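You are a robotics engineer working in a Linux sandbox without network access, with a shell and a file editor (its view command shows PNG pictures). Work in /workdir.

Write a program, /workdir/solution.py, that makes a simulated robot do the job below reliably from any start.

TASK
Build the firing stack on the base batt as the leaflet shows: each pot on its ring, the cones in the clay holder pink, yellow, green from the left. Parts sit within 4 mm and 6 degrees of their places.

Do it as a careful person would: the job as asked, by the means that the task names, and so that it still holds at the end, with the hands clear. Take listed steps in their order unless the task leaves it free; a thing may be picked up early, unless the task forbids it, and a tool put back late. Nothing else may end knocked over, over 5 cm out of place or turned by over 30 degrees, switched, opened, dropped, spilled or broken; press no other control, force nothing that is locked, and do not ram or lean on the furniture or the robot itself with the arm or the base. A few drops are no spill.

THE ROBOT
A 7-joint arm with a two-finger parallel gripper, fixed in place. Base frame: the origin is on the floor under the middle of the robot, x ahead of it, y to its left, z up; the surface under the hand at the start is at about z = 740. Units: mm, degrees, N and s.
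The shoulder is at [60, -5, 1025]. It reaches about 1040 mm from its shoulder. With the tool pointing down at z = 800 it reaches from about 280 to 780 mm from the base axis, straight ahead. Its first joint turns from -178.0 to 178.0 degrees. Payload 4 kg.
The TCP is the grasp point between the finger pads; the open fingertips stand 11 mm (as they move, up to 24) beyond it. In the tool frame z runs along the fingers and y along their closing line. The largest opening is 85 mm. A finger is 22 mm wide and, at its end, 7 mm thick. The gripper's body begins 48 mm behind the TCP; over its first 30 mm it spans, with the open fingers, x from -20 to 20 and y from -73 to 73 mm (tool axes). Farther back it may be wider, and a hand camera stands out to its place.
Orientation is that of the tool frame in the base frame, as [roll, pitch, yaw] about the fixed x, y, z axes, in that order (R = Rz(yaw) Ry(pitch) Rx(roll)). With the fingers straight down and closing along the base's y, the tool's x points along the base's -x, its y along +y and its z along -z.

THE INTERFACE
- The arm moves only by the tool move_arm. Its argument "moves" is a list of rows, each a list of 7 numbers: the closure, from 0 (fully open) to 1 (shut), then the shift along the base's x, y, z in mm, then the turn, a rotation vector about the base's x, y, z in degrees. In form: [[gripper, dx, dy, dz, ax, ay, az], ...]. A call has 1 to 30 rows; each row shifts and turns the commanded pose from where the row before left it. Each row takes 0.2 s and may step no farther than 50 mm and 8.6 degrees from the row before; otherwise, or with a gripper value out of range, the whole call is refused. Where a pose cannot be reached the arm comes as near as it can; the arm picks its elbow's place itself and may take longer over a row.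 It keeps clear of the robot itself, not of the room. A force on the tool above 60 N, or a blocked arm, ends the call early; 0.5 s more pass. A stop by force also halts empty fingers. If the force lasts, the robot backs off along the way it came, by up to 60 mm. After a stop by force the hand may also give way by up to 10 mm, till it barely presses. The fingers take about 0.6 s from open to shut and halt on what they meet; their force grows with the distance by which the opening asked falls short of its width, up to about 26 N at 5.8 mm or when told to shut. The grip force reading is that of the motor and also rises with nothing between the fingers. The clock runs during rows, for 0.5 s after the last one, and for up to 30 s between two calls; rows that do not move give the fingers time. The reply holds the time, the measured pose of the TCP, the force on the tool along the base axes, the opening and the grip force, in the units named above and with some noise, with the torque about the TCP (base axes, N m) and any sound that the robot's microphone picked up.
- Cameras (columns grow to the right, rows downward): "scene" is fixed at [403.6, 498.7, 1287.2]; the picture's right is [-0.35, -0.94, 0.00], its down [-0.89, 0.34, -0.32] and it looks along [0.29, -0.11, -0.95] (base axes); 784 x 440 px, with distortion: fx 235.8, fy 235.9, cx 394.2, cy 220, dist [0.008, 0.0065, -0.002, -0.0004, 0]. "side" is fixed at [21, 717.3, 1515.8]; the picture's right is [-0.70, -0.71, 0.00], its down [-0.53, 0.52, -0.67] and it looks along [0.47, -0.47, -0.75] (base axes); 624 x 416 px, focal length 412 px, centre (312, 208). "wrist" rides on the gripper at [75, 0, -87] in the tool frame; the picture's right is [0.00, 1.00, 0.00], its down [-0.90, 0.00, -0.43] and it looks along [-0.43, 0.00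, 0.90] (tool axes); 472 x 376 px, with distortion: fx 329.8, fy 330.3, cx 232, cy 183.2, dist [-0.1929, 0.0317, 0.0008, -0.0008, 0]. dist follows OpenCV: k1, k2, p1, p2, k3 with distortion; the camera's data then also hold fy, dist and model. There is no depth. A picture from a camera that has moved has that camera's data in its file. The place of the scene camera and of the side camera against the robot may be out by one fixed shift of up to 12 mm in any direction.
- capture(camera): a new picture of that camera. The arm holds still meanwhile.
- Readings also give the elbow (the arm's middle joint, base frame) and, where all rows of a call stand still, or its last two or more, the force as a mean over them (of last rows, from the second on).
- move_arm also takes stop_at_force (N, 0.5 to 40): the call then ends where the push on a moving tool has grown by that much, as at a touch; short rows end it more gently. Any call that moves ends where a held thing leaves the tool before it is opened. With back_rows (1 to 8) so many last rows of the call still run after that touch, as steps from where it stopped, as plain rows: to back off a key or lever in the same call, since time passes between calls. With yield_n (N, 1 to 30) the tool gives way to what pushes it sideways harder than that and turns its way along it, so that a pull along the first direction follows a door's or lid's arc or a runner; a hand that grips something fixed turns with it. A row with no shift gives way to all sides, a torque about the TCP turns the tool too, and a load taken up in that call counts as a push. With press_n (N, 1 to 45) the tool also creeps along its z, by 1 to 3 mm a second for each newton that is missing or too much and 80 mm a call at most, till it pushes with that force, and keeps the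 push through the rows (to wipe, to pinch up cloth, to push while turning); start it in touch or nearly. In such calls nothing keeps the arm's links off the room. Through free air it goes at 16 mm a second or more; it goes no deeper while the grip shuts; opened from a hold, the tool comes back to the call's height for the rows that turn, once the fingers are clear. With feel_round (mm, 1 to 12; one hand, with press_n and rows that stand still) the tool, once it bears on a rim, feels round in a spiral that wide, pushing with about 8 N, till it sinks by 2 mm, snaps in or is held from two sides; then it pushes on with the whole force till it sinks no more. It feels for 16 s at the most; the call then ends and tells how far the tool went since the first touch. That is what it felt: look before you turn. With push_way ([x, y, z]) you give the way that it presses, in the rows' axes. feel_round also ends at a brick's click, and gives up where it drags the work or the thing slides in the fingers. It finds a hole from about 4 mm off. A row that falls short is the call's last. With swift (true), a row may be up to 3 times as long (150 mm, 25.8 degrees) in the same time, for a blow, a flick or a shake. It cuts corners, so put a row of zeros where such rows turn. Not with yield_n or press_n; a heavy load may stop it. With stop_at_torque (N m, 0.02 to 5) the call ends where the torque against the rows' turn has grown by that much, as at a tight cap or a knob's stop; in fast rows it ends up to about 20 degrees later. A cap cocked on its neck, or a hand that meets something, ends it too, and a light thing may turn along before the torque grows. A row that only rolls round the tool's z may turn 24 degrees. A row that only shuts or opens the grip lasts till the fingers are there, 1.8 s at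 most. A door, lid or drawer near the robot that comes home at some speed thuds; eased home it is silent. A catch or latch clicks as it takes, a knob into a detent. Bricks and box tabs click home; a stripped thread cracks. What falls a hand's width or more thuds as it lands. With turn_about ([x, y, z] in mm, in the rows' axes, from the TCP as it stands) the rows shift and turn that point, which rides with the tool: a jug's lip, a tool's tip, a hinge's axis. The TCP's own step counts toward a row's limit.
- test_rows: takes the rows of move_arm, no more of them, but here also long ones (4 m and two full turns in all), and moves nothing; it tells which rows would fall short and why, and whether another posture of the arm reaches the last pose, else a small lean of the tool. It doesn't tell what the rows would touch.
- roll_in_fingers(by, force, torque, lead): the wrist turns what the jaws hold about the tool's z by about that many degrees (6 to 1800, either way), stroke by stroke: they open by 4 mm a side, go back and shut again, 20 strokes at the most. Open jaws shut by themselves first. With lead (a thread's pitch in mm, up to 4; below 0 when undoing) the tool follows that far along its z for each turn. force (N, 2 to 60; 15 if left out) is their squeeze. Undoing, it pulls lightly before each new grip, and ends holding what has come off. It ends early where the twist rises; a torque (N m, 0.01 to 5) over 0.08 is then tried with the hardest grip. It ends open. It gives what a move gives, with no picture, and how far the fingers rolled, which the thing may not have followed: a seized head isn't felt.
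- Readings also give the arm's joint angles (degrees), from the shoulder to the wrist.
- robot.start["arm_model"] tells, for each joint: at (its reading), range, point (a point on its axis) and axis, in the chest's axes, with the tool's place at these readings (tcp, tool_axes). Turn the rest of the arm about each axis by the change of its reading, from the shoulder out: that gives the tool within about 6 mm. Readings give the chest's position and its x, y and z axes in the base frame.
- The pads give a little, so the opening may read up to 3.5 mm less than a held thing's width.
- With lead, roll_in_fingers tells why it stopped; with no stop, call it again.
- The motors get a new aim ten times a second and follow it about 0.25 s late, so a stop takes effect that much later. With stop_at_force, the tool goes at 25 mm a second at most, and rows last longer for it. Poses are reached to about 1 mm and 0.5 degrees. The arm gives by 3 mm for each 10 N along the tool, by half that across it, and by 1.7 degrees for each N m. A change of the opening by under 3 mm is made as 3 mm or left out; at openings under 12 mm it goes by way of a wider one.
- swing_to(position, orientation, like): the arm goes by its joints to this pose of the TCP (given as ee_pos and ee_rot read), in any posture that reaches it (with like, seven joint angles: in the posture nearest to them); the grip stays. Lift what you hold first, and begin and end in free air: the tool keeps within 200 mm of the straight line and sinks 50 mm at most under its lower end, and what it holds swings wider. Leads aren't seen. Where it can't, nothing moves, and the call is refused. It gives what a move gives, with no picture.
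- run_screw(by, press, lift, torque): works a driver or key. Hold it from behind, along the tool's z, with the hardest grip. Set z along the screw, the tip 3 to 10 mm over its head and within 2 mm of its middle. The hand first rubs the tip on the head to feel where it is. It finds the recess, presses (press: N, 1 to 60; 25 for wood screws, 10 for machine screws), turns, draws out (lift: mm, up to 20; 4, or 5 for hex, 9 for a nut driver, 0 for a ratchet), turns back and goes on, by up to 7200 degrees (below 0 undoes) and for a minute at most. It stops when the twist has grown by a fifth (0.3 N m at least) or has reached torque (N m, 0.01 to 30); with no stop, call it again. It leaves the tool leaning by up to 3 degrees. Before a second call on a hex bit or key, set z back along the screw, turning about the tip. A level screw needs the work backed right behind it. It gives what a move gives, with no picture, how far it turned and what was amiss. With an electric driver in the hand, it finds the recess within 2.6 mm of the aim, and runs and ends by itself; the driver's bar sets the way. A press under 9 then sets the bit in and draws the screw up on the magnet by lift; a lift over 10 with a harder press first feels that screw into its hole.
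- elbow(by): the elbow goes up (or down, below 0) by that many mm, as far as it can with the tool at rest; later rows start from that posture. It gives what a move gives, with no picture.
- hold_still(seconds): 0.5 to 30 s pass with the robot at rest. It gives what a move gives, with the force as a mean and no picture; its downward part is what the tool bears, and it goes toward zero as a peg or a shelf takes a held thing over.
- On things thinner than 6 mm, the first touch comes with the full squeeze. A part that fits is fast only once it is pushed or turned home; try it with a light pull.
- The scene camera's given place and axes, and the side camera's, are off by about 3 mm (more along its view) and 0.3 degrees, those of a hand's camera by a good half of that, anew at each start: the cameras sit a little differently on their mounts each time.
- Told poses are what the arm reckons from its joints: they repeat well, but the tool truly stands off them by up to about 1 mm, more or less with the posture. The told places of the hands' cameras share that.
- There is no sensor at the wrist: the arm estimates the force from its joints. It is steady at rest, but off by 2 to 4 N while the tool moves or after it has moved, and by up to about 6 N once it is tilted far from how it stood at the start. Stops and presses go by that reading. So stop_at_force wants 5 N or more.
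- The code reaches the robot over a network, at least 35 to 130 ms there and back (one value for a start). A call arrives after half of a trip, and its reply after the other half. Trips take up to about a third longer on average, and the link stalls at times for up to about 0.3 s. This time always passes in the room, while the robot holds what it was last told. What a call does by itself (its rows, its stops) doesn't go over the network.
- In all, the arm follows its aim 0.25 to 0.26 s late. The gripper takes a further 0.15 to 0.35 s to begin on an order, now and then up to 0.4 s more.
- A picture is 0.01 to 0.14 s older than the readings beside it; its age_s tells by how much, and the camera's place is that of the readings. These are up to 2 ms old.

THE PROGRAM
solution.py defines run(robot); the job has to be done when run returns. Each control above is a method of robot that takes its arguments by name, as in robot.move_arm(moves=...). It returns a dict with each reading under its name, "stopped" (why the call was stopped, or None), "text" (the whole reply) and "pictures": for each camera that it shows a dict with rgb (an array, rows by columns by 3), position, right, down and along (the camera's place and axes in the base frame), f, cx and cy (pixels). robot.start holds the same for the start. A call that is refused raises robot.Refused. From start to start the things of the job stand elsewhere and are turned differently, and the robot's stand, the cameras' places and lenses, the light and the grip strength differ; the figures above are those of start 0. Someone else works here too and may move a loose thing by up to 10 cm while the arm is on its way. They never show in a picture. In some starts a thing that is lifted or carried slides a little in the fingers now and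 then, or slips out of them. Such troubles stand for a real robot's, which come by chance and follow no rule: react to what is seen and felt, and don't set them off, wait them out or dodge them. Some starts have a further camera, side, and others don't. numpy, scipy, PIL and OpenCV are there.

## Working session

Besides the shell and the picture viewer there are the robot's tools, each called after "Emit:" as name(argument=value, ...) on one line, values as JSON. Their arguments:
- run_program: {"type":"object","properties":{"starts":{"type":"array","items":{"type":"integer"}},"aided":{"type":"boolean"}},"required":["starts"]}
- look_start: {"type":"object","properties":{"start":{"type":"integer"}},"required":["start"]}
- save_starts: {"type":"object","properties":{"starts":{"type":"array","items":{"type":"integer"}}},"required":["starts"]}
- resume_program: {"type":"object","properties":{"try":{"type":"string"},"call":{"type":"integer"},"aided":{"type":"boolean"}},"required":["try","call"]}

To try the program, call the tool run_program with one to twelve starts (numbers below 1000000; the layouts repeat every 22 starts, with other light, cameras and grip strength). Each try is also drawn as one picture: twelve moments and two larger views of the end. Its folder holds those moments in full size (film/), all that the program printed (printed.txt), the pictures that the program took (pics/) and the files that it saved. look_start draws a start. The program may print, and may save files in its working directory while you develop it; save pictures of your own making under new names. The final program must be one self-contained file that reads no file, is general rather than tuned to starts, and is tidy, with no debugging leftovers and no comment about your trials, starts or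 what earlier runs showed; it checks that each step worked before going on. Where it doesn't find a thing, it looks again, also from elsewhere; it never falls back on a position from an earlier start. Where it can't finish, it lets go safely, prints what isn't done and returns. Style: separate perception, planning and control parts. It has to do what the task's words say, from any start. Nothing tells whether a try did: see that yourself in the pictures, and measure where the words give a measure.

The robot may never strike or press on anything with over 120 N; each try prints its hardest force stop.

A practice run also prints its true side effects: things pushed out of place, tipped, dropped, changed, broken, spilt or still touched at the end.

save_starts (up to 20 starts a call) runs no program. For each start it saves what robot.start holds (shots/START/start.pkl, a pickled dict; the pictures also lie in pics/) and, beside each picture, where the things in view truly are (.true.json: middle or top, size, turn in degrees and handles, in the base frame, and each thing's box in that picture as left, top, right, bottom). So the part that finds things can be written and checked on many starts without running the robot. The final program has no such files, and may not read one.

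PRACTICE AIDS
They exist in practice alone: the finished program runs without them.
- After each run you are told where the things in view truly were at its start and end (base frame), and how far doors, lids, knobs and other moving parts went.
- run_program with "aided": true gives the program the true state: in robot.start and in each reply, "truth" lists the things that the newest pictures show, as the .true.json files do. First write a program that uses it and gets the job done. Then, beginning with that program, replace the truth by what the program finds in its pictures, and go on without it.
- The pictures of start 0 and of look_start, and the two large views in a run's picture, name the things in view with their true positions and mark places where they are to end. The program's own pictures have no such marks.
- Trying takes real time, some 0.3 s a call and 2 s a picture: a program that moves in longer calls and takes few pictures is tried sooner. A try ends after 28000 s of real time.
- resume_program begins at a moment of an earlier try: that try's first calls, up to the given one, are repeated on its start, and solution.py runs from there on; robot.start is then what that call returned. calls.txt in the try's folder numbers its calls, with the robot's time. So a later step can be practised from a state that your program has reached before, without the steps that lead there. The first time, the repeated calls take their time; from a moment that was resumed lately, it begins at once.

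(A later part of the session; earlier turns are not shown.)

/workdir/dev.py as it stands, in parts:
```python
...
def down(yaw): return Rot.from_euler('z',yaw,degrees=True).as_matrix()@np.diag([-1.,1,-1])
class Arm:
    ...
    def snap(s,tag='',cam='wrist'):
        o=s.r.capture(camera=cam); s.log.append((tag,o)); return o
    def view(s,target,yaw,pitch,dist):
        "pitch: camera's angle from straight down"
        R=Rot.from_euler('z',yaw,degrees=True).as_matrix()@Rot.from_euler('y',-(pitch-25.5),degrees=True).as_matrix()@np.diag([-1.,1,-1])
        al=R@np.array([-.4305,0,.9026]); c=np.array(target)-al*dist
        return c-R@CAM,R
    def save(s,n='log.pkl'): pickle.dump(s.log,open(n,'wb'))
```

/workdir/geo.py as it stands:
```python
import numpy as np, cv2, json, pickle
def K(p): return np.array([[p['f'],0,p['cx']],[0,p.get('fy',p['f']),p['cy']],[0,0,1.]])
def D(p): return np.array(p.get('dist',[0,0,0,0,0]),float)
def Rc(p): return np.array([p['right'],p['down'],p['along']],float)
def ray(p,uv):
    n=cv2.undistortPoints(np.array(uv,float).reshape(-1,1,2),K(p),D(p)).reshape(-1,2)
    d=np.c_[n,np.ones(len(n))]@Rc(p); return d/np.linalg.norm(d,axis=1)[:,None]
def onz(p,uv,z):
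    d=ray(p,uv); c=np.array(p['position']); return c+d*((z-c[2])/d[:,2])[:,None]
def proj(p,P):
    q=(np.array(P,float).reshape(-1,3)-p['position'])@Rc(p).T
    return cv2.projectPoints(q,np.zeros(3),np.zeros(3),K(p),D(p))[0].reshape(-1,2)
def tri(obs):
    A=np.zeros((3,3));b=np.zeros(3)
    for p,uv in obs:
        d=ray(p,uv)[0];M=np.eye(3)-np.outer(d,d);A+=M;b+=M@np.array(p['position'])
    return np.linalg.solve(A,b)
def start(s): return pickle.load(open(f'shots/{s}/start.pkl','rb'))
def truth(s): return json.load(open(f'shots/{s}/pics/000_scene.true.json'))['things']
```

View /workdir/v/a.png

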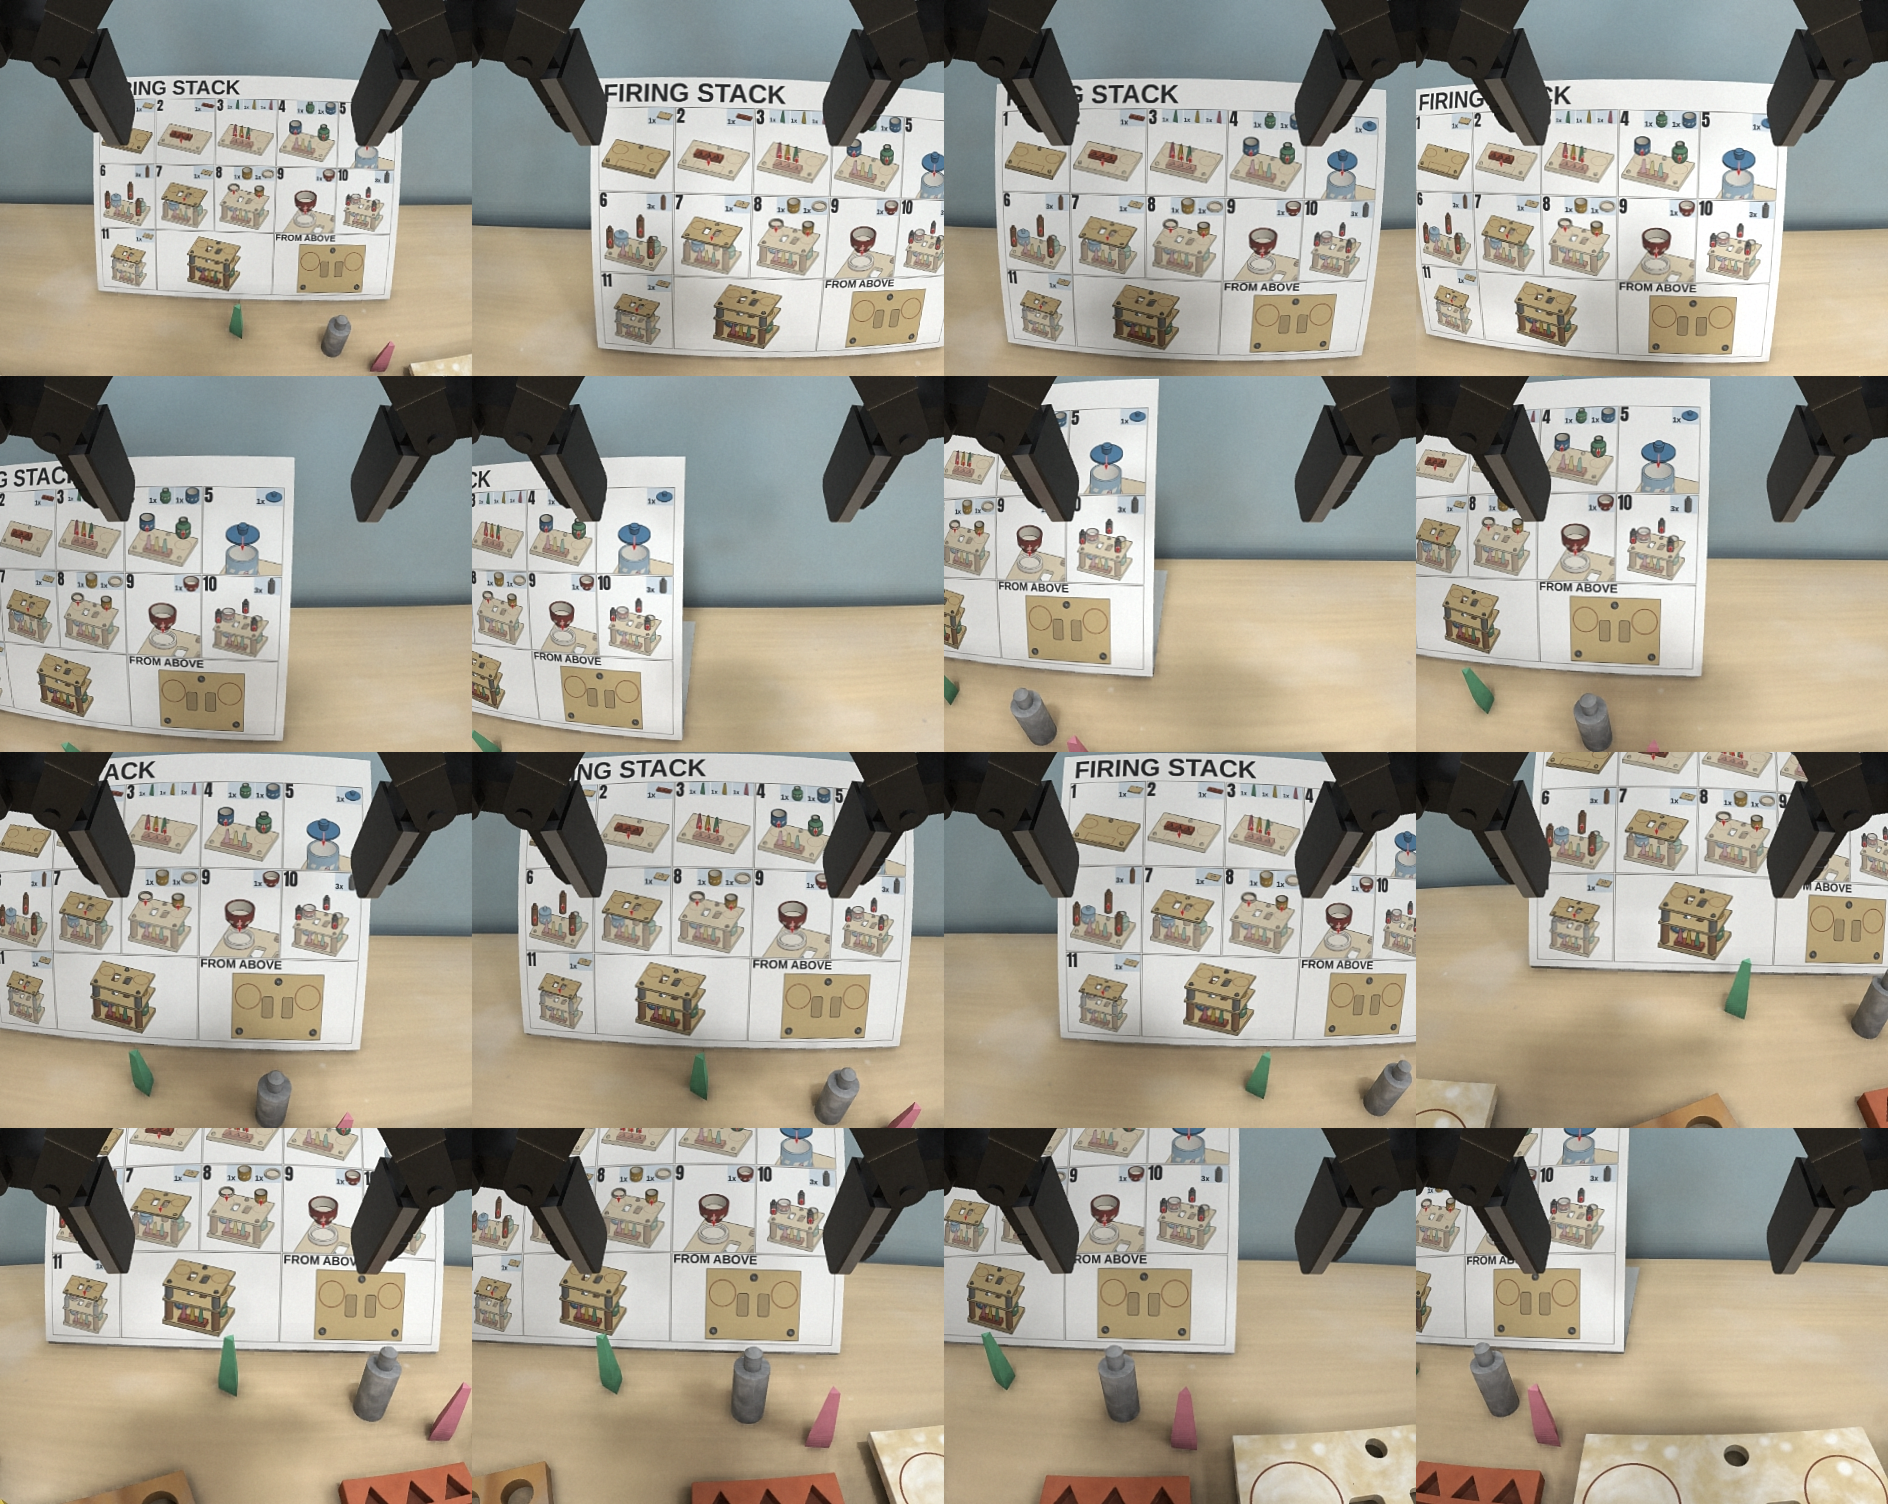

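```bash
cd /workdir; python3 -c "
import cv2,numpy as np,pickle
L=pickle.load(open('runs/003_start0/log.pkl','rb'))
ims=[o['pictures']['wrist']['rgb'][::-1,::-1,::-1] for t,o in L]
cv2.imwrite('v/a.png',cv2.resize(ims[9][20:300,50:440],None,fx=4.5,fy=4.5,interpolation=cv2.INTER_CUBIC))
"
```

```text
(no output)
```

View /workdir/v/a.png

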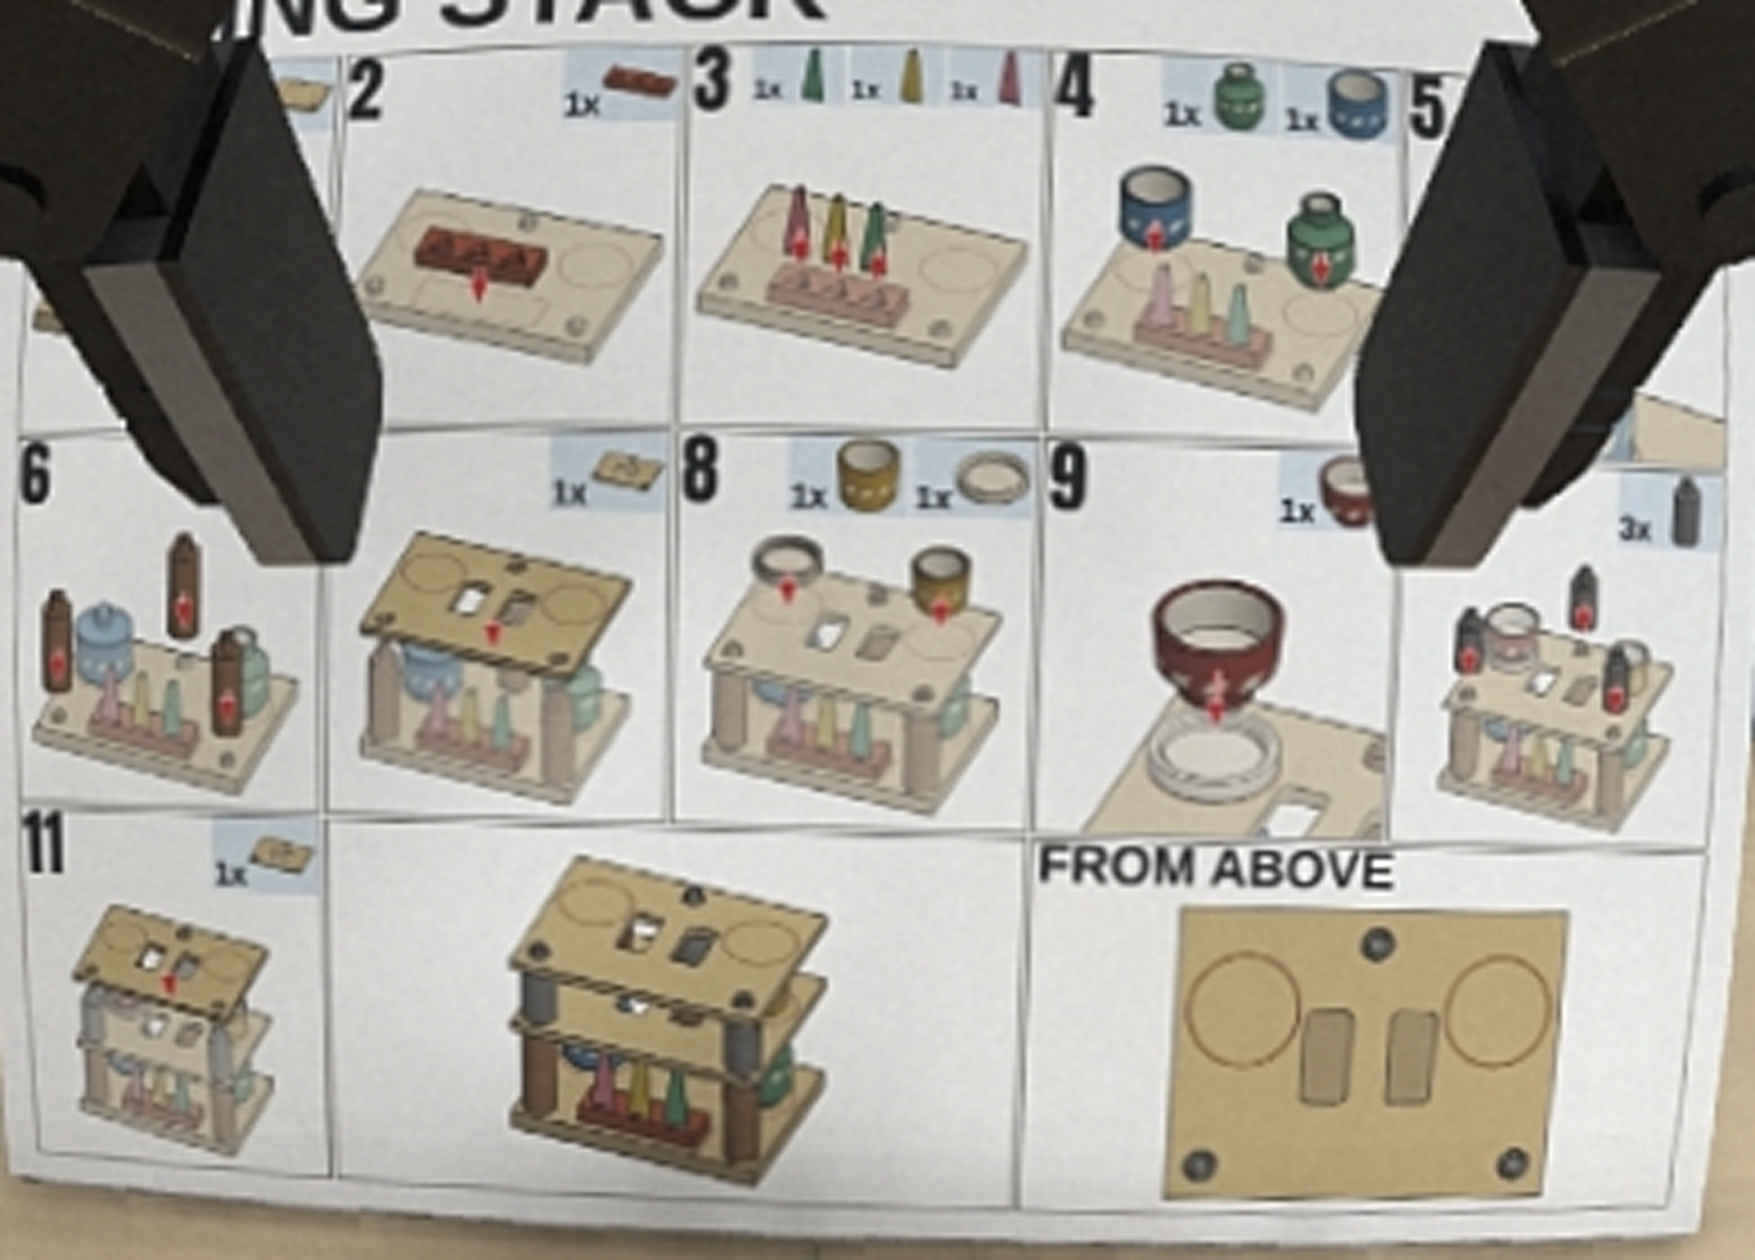

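```bash
cd /workdir; python3 - <<'EOF'
from geo import *
P=start(0)['pictures']
print('dish',onz(P['scene'],[[371,357]],748))
print('rack',onz(P['scene'],[[435,200]],752))
print('bowl',onz(P['wrist'],[[181,69]],775))
print('cup',onz(P['wrist'],[[179,214]],780))
EOF
cat > main_explore.py <<'EOF'
def run(robot):
    a=Arm(robot)
    st={'yaw':0.}
    def go(p,R,yaw):
        while abs(yaw-st['yaw'])>100:
            st['yaw']+=np.sign(yaw-st['yaw'])*80
            a.go([p[0]*.5+a.p[0]*.5,p[1]*.5+a.p[1]*.5,max(p[2],a.p[2],950)],down(st['yaw']))
        st['yaw']=yaw
        o=a.go(p,R,hold=1)
        e=np.array(o['ee_pos'])-p
        print(np.round(p),yaw,e.round(1),o['joint angles'],o['ft_force'],o['t'])
        if np.abs(e).max()>4:
            print(o['text']); a.p=np.array(o['ee_pos']); a.R=Rot.from_euler('xyz',o['ee_rot'],degrees=True).as_matrix()
    def look(tag,t,yaw,pitch,dist):
        p,R=a.view(t,yaw,pitch,dist)
        assert p[2]>850,(tag,p)
        go(p,R,yaw); a.snap(tag)
    for yaw in (90,180,270):
        look('batt',[454,137,756],yaw,0,270); look('batt',[454,137,756],yaw,30,280)
    for yaw in (270,180,90):
        look('shelf',[565,-55,766],yaw,0,260); look('shelf',[565,-55,766],yaw,45,290)
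    look('holder',[598,121,754],90,0,215)
    look('holder',[598,121,754],180,0,215)
    look('holder',[598,121,754],180,25,230)
    for tag,t in (('vase',[406,-101,773]),('bowl',[410,-195,760]),('cup',[585,-205,760]),('short',[369,-25,773]),('jar',[451,286,761]),('tall',[399,419,787]),('lid',[326,456,753]),('dish',[300,575,745]),('rack',[565,330,750]),('shelfB',[534,516,760])):
        look(tag,t,180,0,225); look(tag,t,180,35,250); look(tag,t,130,55,300)
    a.save()
EOF
cat dev.py main_explore.py > solution.py
```

```text
dish [[315.08852099 582.21536487 748.        ]]
rack [[582.63725437 323.51163615 752.        ]]
bowl [[ 409.50485816 -193.50711961  775.        ]]
cup [[ 599.3995407  -206.51331153  780.        ]]
```

Emit:
run_program(starts=[0], aided=true)

```text
start 0: the program ran to its end; ended at 115 s after 90 calls; force stops 0; side effects: none; picture: runs/004_start0/film.png
truly, at the start (base frame, mm): base batt middle [454.0, 137.0, 752.0], turned -179.0 degrees; tall kiln prop middle [385.0, 250.0, 787.0], turned 96.0 degrees; tall kiln prop middle [399.0, 419.0, 787.0], turned 133.0 degrees; tall kiln prop middle [331.0, 327.0, 787.0], turned 175.0 degrees; short kiln prop middle [683.0, 128.0, 773.0], turned -43.0 degrees; short kiln prop middle [369.0, -25.0, 773.0], turned -177.0 degrees; short kiln prop middle [297.0, -84.0, 773.0], turned -41.0 degrees; slotted shelf middle [534.0, 516.0, 762.0], turned -86.0 degrees; slotted shelf middle [565.0, -55.0, 762.0], turned -90.0 degrees; cone holder middle [598.0, 121.0, 747.0], turned -87.0 degrees; firing cone middle [654.0, 77.0, 769.0], turned -97.0 degrees; firing cone middle [565.0, 361.0, 769.0], turned -67.0 degrees; firing cone middle [706.0, 244.0, 769.0], turned 117.0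 degrees; salt jar middle [451.0, 286.0, 761.0], turned -160.0 degrees; salt jar lid middle [326.0, 456.0, 753.0], turned -148.0 degrees; bud vase middle [406.0, -101.0, 773.0], turned 12.0 degrees
truly, at the end (base frame, mm): base batt middle [454.0, 137.0, 752.0], turned -179.0 degrees; tall kiln prop middle [385.0, 250.0, 787.0], turned 96.0 degrees; tall kiln prop middle [399.0, 419.0, 787.0], turned 133.0 degrees; tall kiln prop middle [331.0, 327.0, 787.0], turned 175.0 degrees; short kiln prop middle [683.0, 128.0, 773.0], turned -43.0 degrees; short kiln prop middle [369.0, -25.0, 773.0], turned -177.0 degrees; short kiln prop middle [297.0, -84.0, 773.0], turned -41.0 degrees; slotted shelf middle [534.0, 516.0, 762.0], turned -86.0 degrees; slotted shelf middle [565.0, -55.0, 762.0], turned -90.0 degrees; cone holder middle [598.0, 121.0, 747.0], turned -87.0 degrees; firing cone middle [654.0, 77.0, 769.0], turned -97.0 degrees; firing cone middle [565.0, 361.0, 769.0], turned -67.0 degrees; firing cone middle [706.0, 244.0, 769.0], turned 117.0 degrees; salt jar middle [451.0, 286.0, 761.0], turned -160.0 degrees; salt jar lid middle [326.0, 456.0, 753.0], turned -148.0 degrees; bud vase middle [406.0, -101.0, 773.0], turned 12.0 degrees
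, 81.6, -55.3] [-0.4, 0.5, -0.6] 84.1
[487. 314. 920.] 130 [ 0.8 -1.2  0.9] [4.0, 45.9, -31.2, 75.4, -7.6, 69.2, -75.0] [-1.5, 0.3, -0.9] 86.4
[296. 456. 867.] 180 [-0.6 -1.4  0.7] [69.4, 35.8, -11.9, 99.8, 44.9, 48.6, -109.9] [0.7, 0.5, -0.4] 89.3
[381. 456. 884.] 180 [ 0.5 -1.2  0.6] [35.2, 49.4, -32.3, 68.6, 16.8, 72.1, -64.5] [1.3, -0.2, -1.3] 91.2
[414. 351. 886.] 130 [ 1.4 -1.9  1.8] [6.9, 43.3, -33.8, 89.8, -8.3, 55.1, -78.8] [-2.1, 1.9, -0.8] 93.4
[270. 575. 859.] 180 [ 0.2 -2.1  1.2] [76.5, 48.2, -10.9, 74.8, 39.2, 60.3, -104.4] [1.6, 0.0, -0.8] 96.5
[355. 575. 876.] 180 [ 0.5 -2.2  0.9] [50.2, 60.9, -27.6, 42.5, 15.1, 83.3, -67.7] [0.6, -0.2, -0.5] 98.3
[388. 470. 878.] 130 [ 1.  -3.2  1. ] [22.4, 48.1, -31.4, 80.3, -7.8, 53.5, -89.7] [-1.2, -0.1, -1.3] 100.6
[535. 330. 864.] 180 [ 0.3 -3.1  1.1] [37.4, 36.5, -9.0, 98.5, 43.6, 33.3, -78.1] [0.2, 1.5, -0.9] 103.5
[620. 330. 881.] 180 [ 0.7 -3.3  1.2] [22.2, 65.8, -26.6, 29.6, 18.5, 94.6, -35.1] [0.6, -0.4, 0.2] 105.6
[653. 225. 883.] 130 [ 1.2 -3.6  2. ] [2.2, 68.7, -28.9, 29.9, -0.3, 96.1, -66.7] [-0.3, -0.2, -0.6] 107.9
[504. 516. 874.] 180 [ 0.7 -3.5  1. ] [51.7, 50.1, -14.0, 68.3, 40.8, 54.9, -81.3] [-0.8, 1.2, -0.4] 111.1
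[589. 516. 891.] 180 [-23.4  -4.3  -3.4] [44.6, 75.8, -24.5, 2.6, 23.8, 100.9, -45.8] [0.0, 0.1, -1.1] 113.1
t: 113.1
ee_pos: [565.7, 511.7, 888.0]
ee_rot: [-179.0, -0.3, 0.0]
ft_force: [0.0, 0.1, -1.1]
torque: [0.07, 0.03, 0.07]
width: 85.1
gripper_force: 0.1
joint angles: [44.6, 75.8, -24.5, 2.6, 23.8, 100.9, -45.8]
elbow: [353.9, 282.0, 1130.0]
out of reach, approached as far as the arm can: row 4 (row 4: joint 4 at its end (1 is at the shoulder); short by 7.0 mm and 3.0 degrees)
joints allow a turn about the tool's z of: [130.0, -220.0]
chest position: [-0.0, -0.0, 1024.6]
chest axes: [[1.0, 0.0, 0.0], [0.0, 1.0, 0.0], [0.0, 0.0, 1.0]]
[622. 411. 893.] 130 [-47.8  80.8  -5.5] [40.8, 76.0, -21.9, 2.3, 16.0, 102.5, -52.0] [1.2, 1.3, 0.0] 114.8
t: 114.8
ee_pos: [574.7, 491.4, 887.8]
ee_rot: [-177.0, 4.7, -9.0]
ft_force: [1.2, 1.3, 0.0]
torque: [-0.26, 0.31, 0.09]
width: 85.1
gripper_force: 0.1
joint angles: [40.8, 76.0, -21.9, 2.3, 16.0, 102.5, -52.0]
elbow: [372.2, 262.0, 1129.0]
out of reach, approached as far as the arm can: row 2 (row 2: joint 4 at its end (1 is at the shoulder); short by 7.0 mm and 4.0 degrees)
joints allow a turn about the tool's z of: [120.0, -220.0]
chest position: [-0.0, -0.0, 1024.6]
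chest axes: [[1.0, 0.0, 0.0], [0.0, 1.0, 0.0], [0.0, 0.0, 1.0]]
```

```bash
cd /workdir; head -30 runs/004_start0/printed.txt; cat > sheet.py <<'EOF'
import cv2,numpy as np,pickle,sys
def sheet(ims,out,cols=4,scale=1,labels=None):
    ims=[cv2.resize(np.ascontiguousarray(i),None,fx=scale,fy=scale,interpolation=cv2.INTER_CUBIC if scale>1 else cv2.INTER_AREA) for i in ims]
    h=max(i.shape[0] for i in ims); w=max(i.shape[1] for i in ims)
    ims=[cv2.copyMakeBorder(i,0,h-i.shape[0],0,w-i.shape[1],0) for i in ims]
    if labels:
        for i,l in zip(ims,labels): cv2.putText(i,str(l),(4,16),0,.5,(0,0,0),3); cv2.putText(i,str(l),(4,16),0,.5,(255,255,255),1)
    while len(ims)%cols: ims.append(np.zeros_like(ims[0]))
    cv2.imwrite(out,np.vstack([np.hstack(ims[i:i+cols]) for i in range(0,len(ims),cols)])[:,:,::-1])
EOF
python3 -c "
from sheet import *
L=pickle.load(open('runs/004_start0/log.pkl','rb'))
ims=[o['pictures']['wrist']['rgb'] for t,o in L]
sheet(ims[:16],'v/a.png',labels=range(16)); sheet(ims[15:39],'v/b.png',cols=6,labels=range(15,39),scale=.7);sheet(ims[36:45],'v/c.png',cols=3,labels=range(36,45))
"
```

```text
[454. 167. 915.] 90 [-0.1  0.9 -1.1] [39.8, 34.4, 3.9, 90.3, 19.1, 72.1, -134.7] [1.2, -1.5, -0.2] 3.3
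[454.  79. 918.] 90 [ 0.2  0.3 -0.7] [-0.3, 21.2, -10.6, 106.9, -0.7, 51.2, -99.0] [0.3, 0.8, -0.5] 5.0
[424. 137. 915.] 180 [-0.6  0.7 -0.1] [16.4, 10.5, -16.2, 131.1, 45.4, 22.7, -71.8] [1.3, 0.0, -0.8] 8.3
[512. 137. 918.] 180 [ 0.2  1.4 -0.3] [-0.5, 35.1, -26.7, 86.8, 14.2, 66.1, -28.6] [0.3, 0.7, -1.1] 10.2
[454. 107. 915.] 270 [-0.3  1.  -0.2] [-46.9, 42.3, -68.2, 108.9, 18.9, 47.3, 65.1] [0.0, 1.0, -2.5] 13.5
[454. 195. 918.] 270 [ 0.4  1.5 -0.6] [-1.0, 35.4, -47.4, 95.6, 31.6, 65.6, 33.6] [0.9, -0.1, -1.1] 15.2
[565. -85. 915.] 270 [ 0.3  1.5 -0.6] [-51.7, 55.3, -61.1, 76.6, 21.6, 72.5, 87.6] [-0.3, 0.3, -0.1] 18.2
[565.  50. 914.] 270 [ 0.2  1.2 -1.2] [-4.5, 43.4, -39.0, 81.2, 43.7, 78.3, 46.3] [-0.2, 0.9, -1.1] 21.0
[535. -55. 915.] 180 [-0.3  0.7 -1. ] [-30.5, 20.8, -27.1, 118.2, 20.0, 18.6, -10.6] [0.4, 1.0, 0.1] 24.5
[670. -55. 914.] 180 [-3.8  1.2 -0.7] [-5.6, 68.7, -9.4, 16.5, 9.9, 113.0, 3.3] [-0.1, -0.6, 0.0] 27.0
[565. -25. 915.] 90 [-4.1  0.7 -0.1] [26.1, 37.3, 21.6, 87.4, 15.7, 62.0, -106.3] [0.6, -0.4, -0.8] 30.6
t: 30.6
ee_pos: [560.9, -24.1, 915.1]
ee_rot: [-179.7, -27.0, -90.2]
ft_force: [0.6, -0.4, -0.8]
torque: [-0.11, 0.04, -0.03]
width: 85.1
gripper_force: 0.1
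joint angles: [26.1, 37.3, 21.6, 87.4, 15.7, 62.0, -106.3]
elbow: [292.9, 108.2, 1357.9]
joints allow a turn about the tool's z of: [130.0, -310.0]
chest position: [-0.0, -0.0, 1024.6]
chest axes: [[1.0, 0.0, 0.0], [0.0, 1.0, 0.0], [0.0, 0.0, 1.0]]
[ 565. -160.  914.] 90 [-0.1  0.1 -0.8] [-26.7, 42.3, 1.5, 72.1, -18.4, 75.7, -55.5] [0.3, -0.3, -1.4] 32.6
[598. 151. 858.] 90 [-0.1  0.5 -1.2] [37.4, 52.7, 20.4, 66.6, 7.7, 73.1, -116.0] [1.3, -0.1, -0.9] 35.3
[568. 121. 858.] 180 [ 0.7  0.1 -0.2] [16.8, 29.7, -1.6, 114.2, 38.4, 14.4, -53.2] [0.6, 1.1, 0.8] 38.5
[621. 121. 875.] 180 [-0.1 -0.2 -1.3] [4.4, 45.1, -14.8, 73.1, 12.0, 62.8, -20.2] [-1.0, -0.4, -1.1] 40.3
[ 376. -101.  887.] 180 [-0.4 -0.6 -0.8] [-72.6, 13.5, -50.1, 142.1, -1.8, 5.9, 27.4] [1.2, 0.6, -1.7] 43.2
[ 461. -101.  904.] 180 [-0.2 -0.6 -0.9] [-22.4, 30.4, -14.6, 95.8, 10.3, 64.2, 3.8] [-0.4, 0.6, 0.1] 45.3
[ 494. -206.  906.] 130 [-0.2 -1.1 -0.9] [-32.6, 51.7, -3.0, 59.2, -6.9, 97.1, -18.7] [-0.5, 0.7, -0.1] 47.6
```

View /workdir/v/a.png

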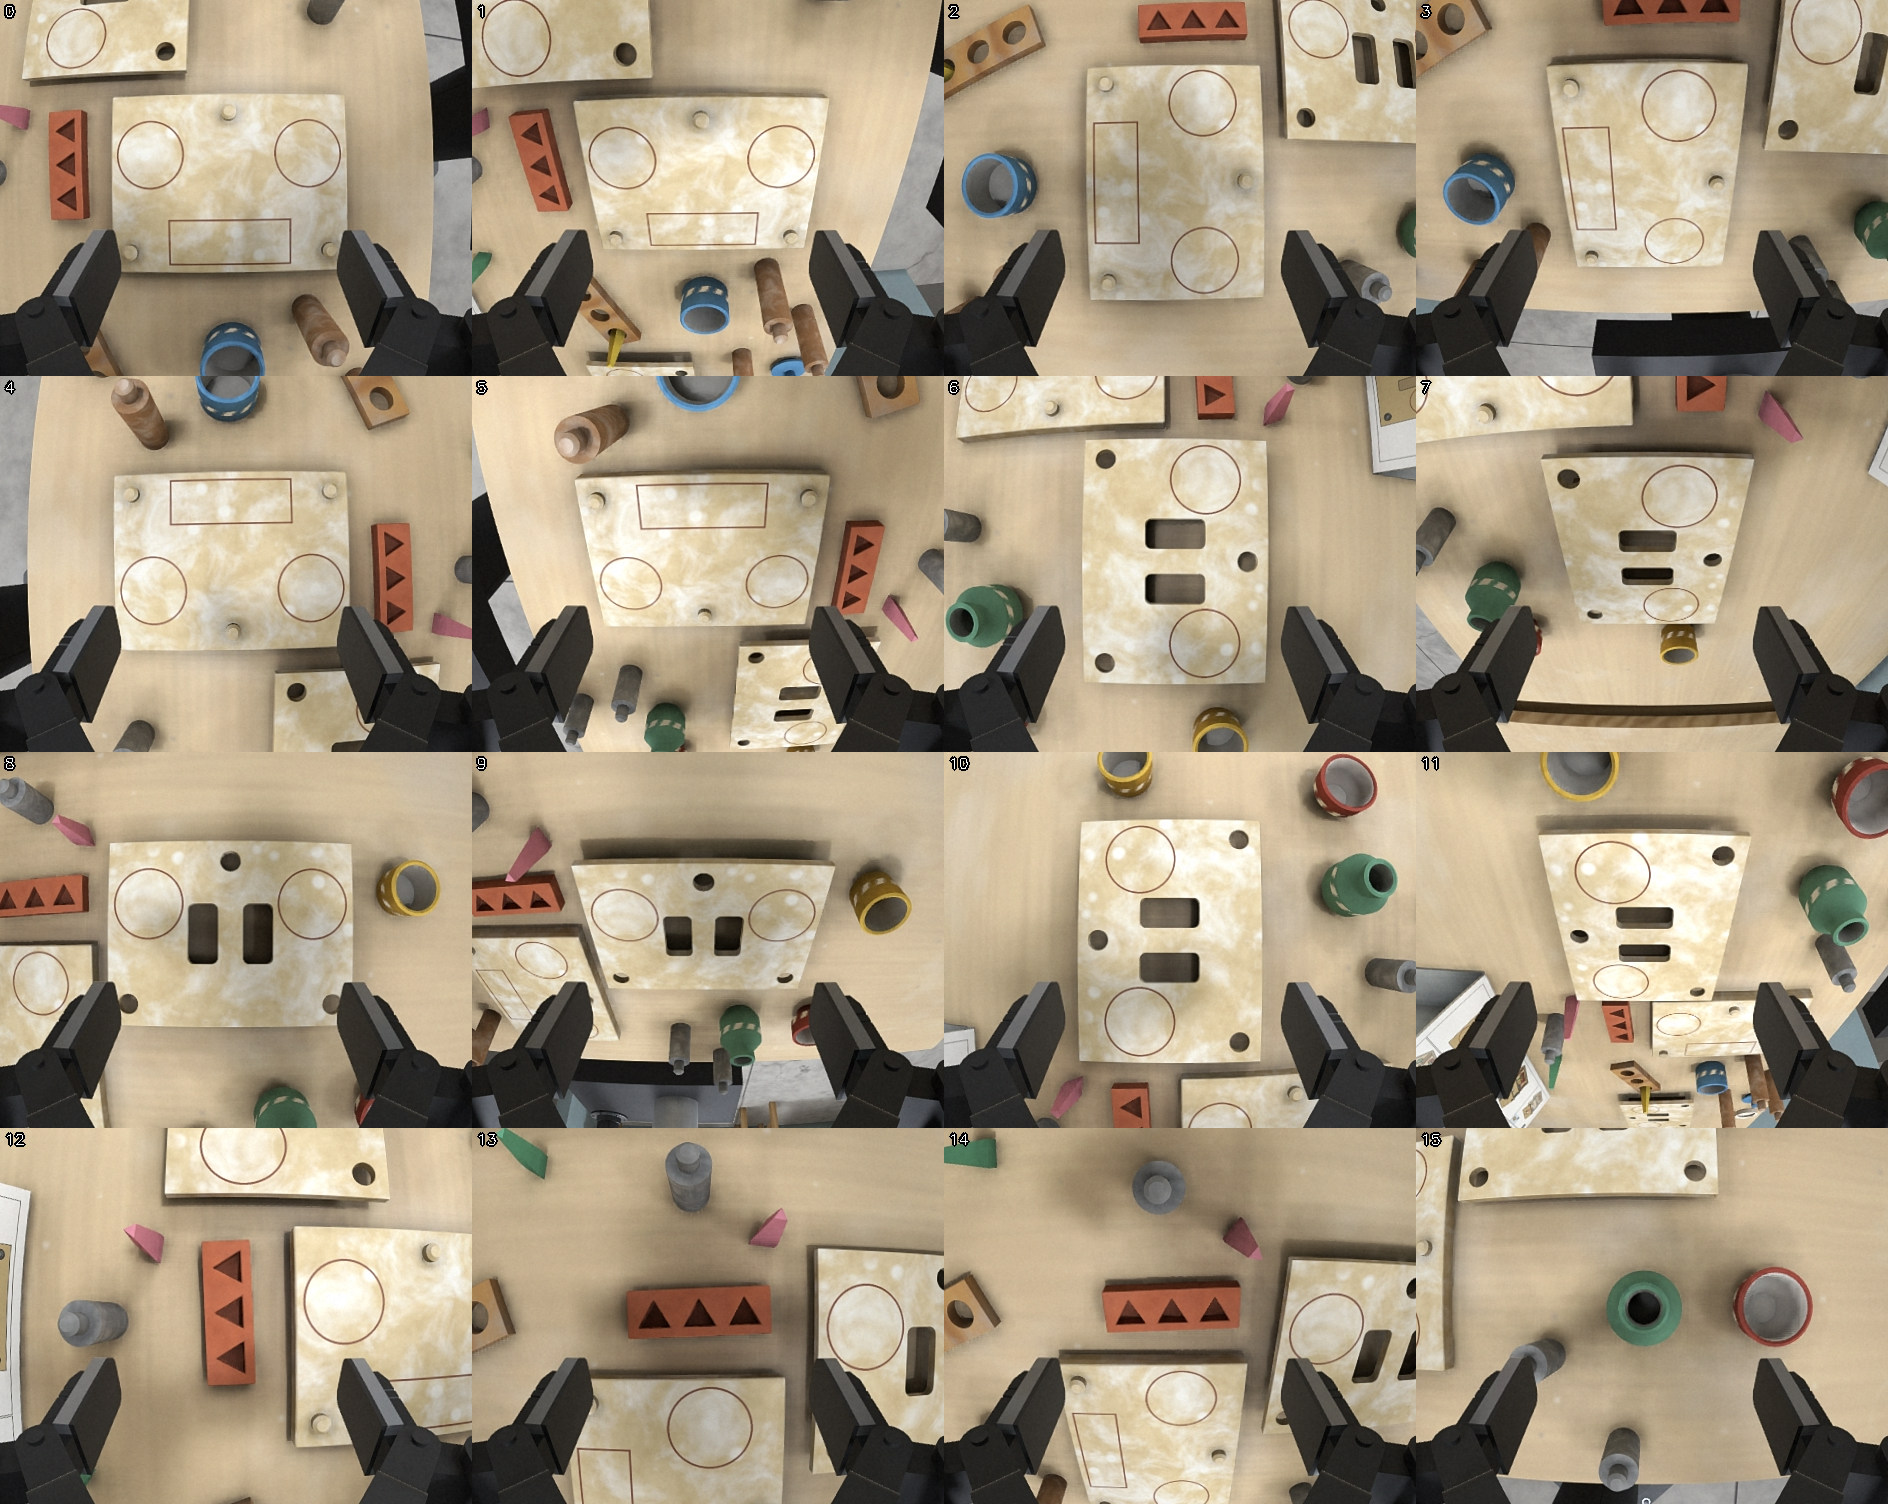

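View /workdir/v/b.png

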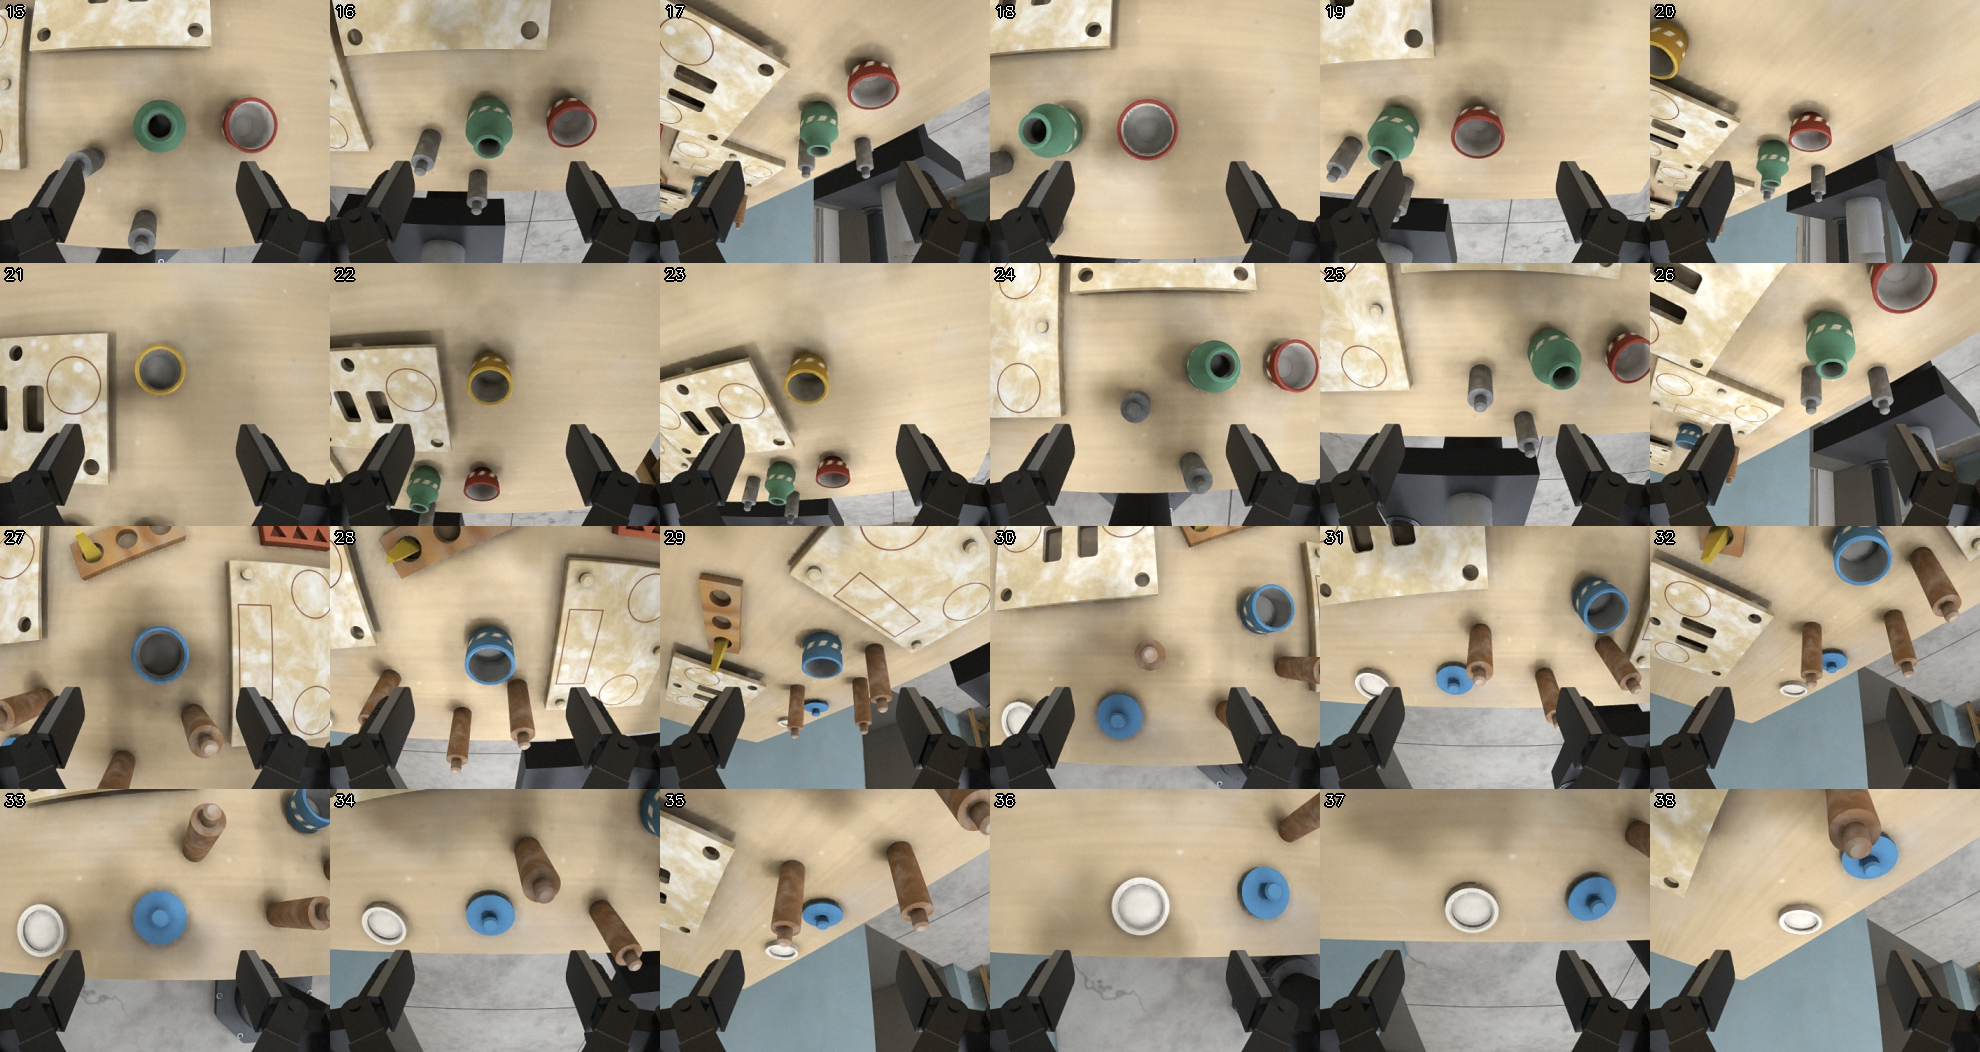

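View /workdir/v/c.png

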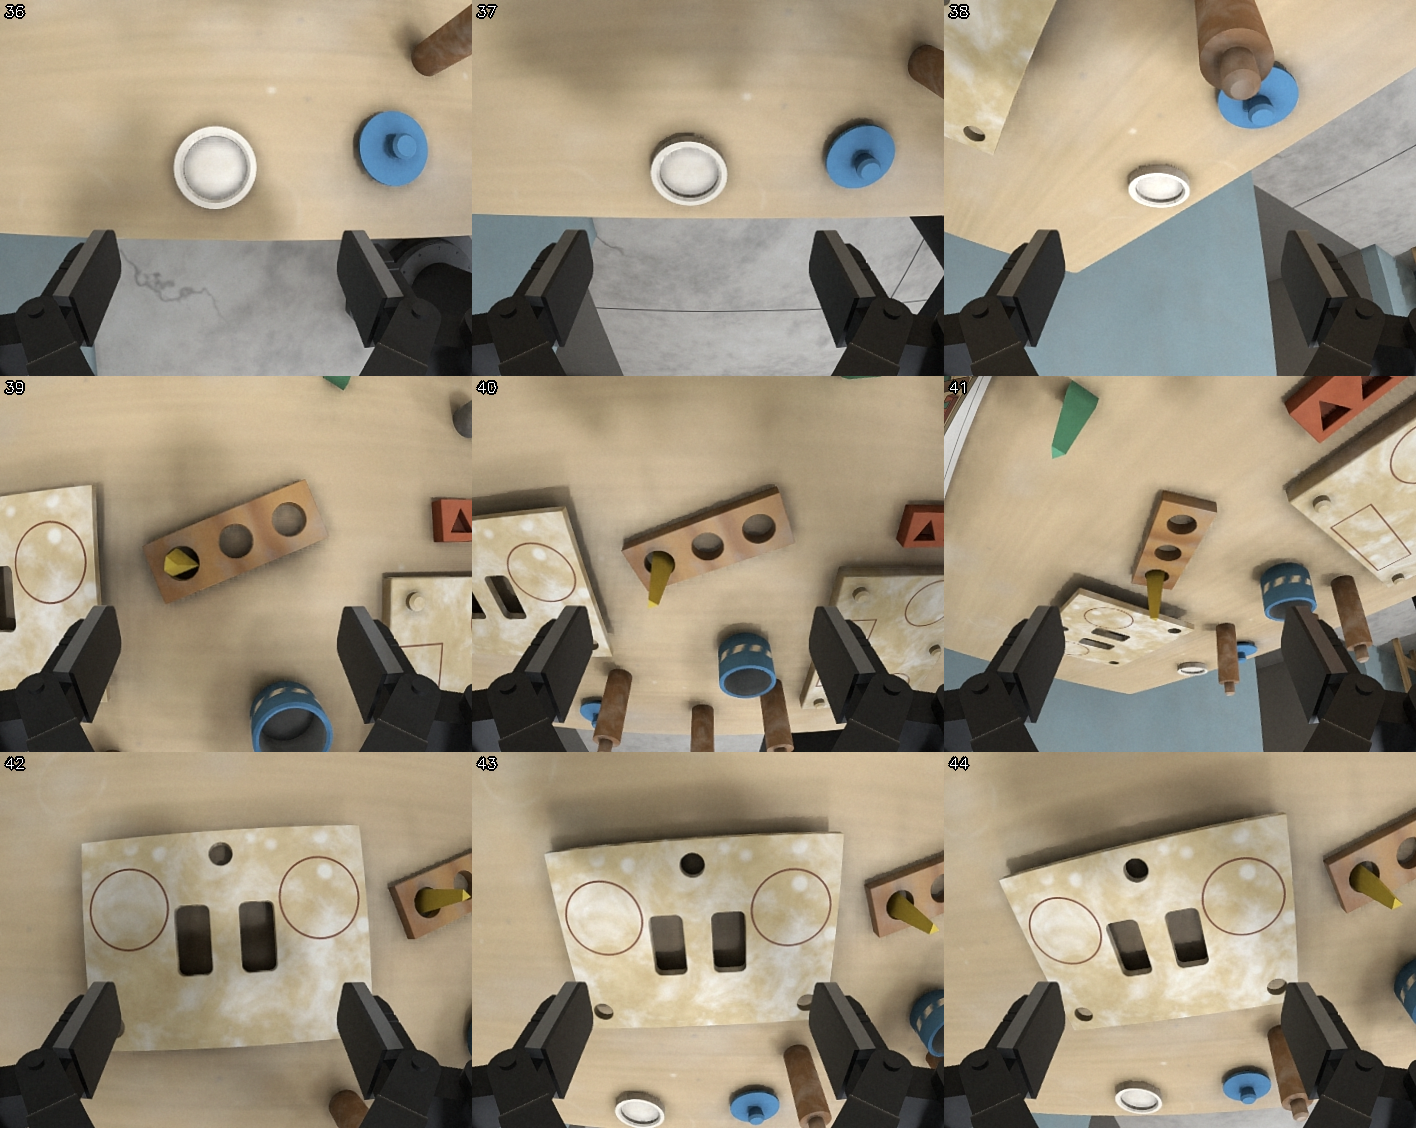

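```bash
cd /workdir; cat >> geo.py <<'EOF'
def ortho(p,c,yaw,z,hw,hh,res):
    xs=np.arange(-hw,hw+1e-6,res); ys=np.arange(hh,-hh-1e-6,-res); X,Y=np.meshgrid(xs,ys); a=np.radians(yaw)
    P=np.stack([c[0]+X*np.cos(a)-Y*np.sin(a),c[1]+X*np.sin(a)+Y*np.cos(a),X*0+z],-1).reshape(-1,3)
    uv=proj(p,P).reshape(*X.shape,2).astype(np.float32)
    return cv2.remap(p['rgb'],uv[...,0],uv[...,1],cv2.INTER_CUBIC)
def grid(im,hw,hh,res,step=10):
    im=im.copy()
    for x in np.arange(-(hw//step)*step,hw+1,step):
        u=int(round((x+hw)/res)); im[::4,min(u,im.shape[1]-1)]=(0,0,255) if x else (255,0,0)
    for y in np.arange(-(hh//step)*step,hh+1,step):
        v=int(round((hh-y)/res)); im[min(v,im.shape[0]-1),::4]=(0,0,255) if y else (255,0,0)
    return im
EOF
python3 -c "
from sheet import *; from geo import *
L=[o['pictures']['wrist'] for t,o in pickle.load(open('runs/004_start0/log.pkl','rb'))]
a=[grid(ortho(L[0],[454,137],-179,756,110,85,.25),110,85,.25),grid(ortho(L[8],[565,-55],-90,766,110,85,.25),110,85,.25),grid(ortho(L[13],[598,121],-87,754,55,42.5,.125),55,42.5,.125),grid(ortho(L[39],[582,323],-68,754,73,56,1/6),73,56,1/6)]
sheet(a,'v/a.png',cols=2)
import json
for s in range(20):
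    T=truth(s); d=[np.hypot(t['centre'][0]-60,t['centre'][1]+5) for t in T]; az=[np.degrees(np.arctan2(t['centre'][1]+5,t['centre'][0]-60)) for t in T]
    print(s,int(min(d)),int(max(d)),T[np.argmax(d)]['name'],int(d[0]),'az',int(min(az)),int(az[0]),int(max(az)), 'minsep',int(min(np.hypot(*(np.array(a['centre'][:2])-b['centre'][:2])) for a in T for b in T if a is not b)))
"
```

```text
0 249 704 slotted shelf 418 az -18 19 60 minsep 58
1 372 755 slotted shelf 529 az -105 -71 -39 minsep 40
2 445 824 firing cone 580 az -69 -31 0 minsep 80
3 326 795 tall kiln prop 436 az -88 -20 14 minsep 67
4 355 767 bud vase 488 az -6 35 85 minsep 68
5 348 816 slotted shelf 568 az -102 -66 -29 minsep 40
6 333 734 firing cone 503 az -63 -23 10 minsep 56
7 334 738 slotted shelf 462 az -86 -22 22 minsep 75
8 328 771 firing cone 481 az -72 -29 8 minsep 62
9 385 826 firing cone 549 az -119 -68 -36 minsep 66
10 325 772 slotted shelf 475 az -118 -64 -28 minsep 49
11 336 682 firing cone 413 az -48 0 50 minsep 59
12 310 681 firing cone 418 az -49 12 58 minsep 46
13 262 710 salt jar 455 az -79 -24 15 minsep 73
14 324 833 salt jar 496 az -111 -70 -27 minsep 59
15 366 841 salt jar 509 az -59 -10 25 minsep 51
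16 331 860 salt jar lid 542 az -69 -14 16 minsep 39
17 333 686 tall kiln prop 472 az -1 45 81 minsep 39
18 348 765 tall kiln prop 494 az -118 -66 -32 minsep 71
19 327 718 short kiln prop 480 az -5 44 96 minsep 72
```

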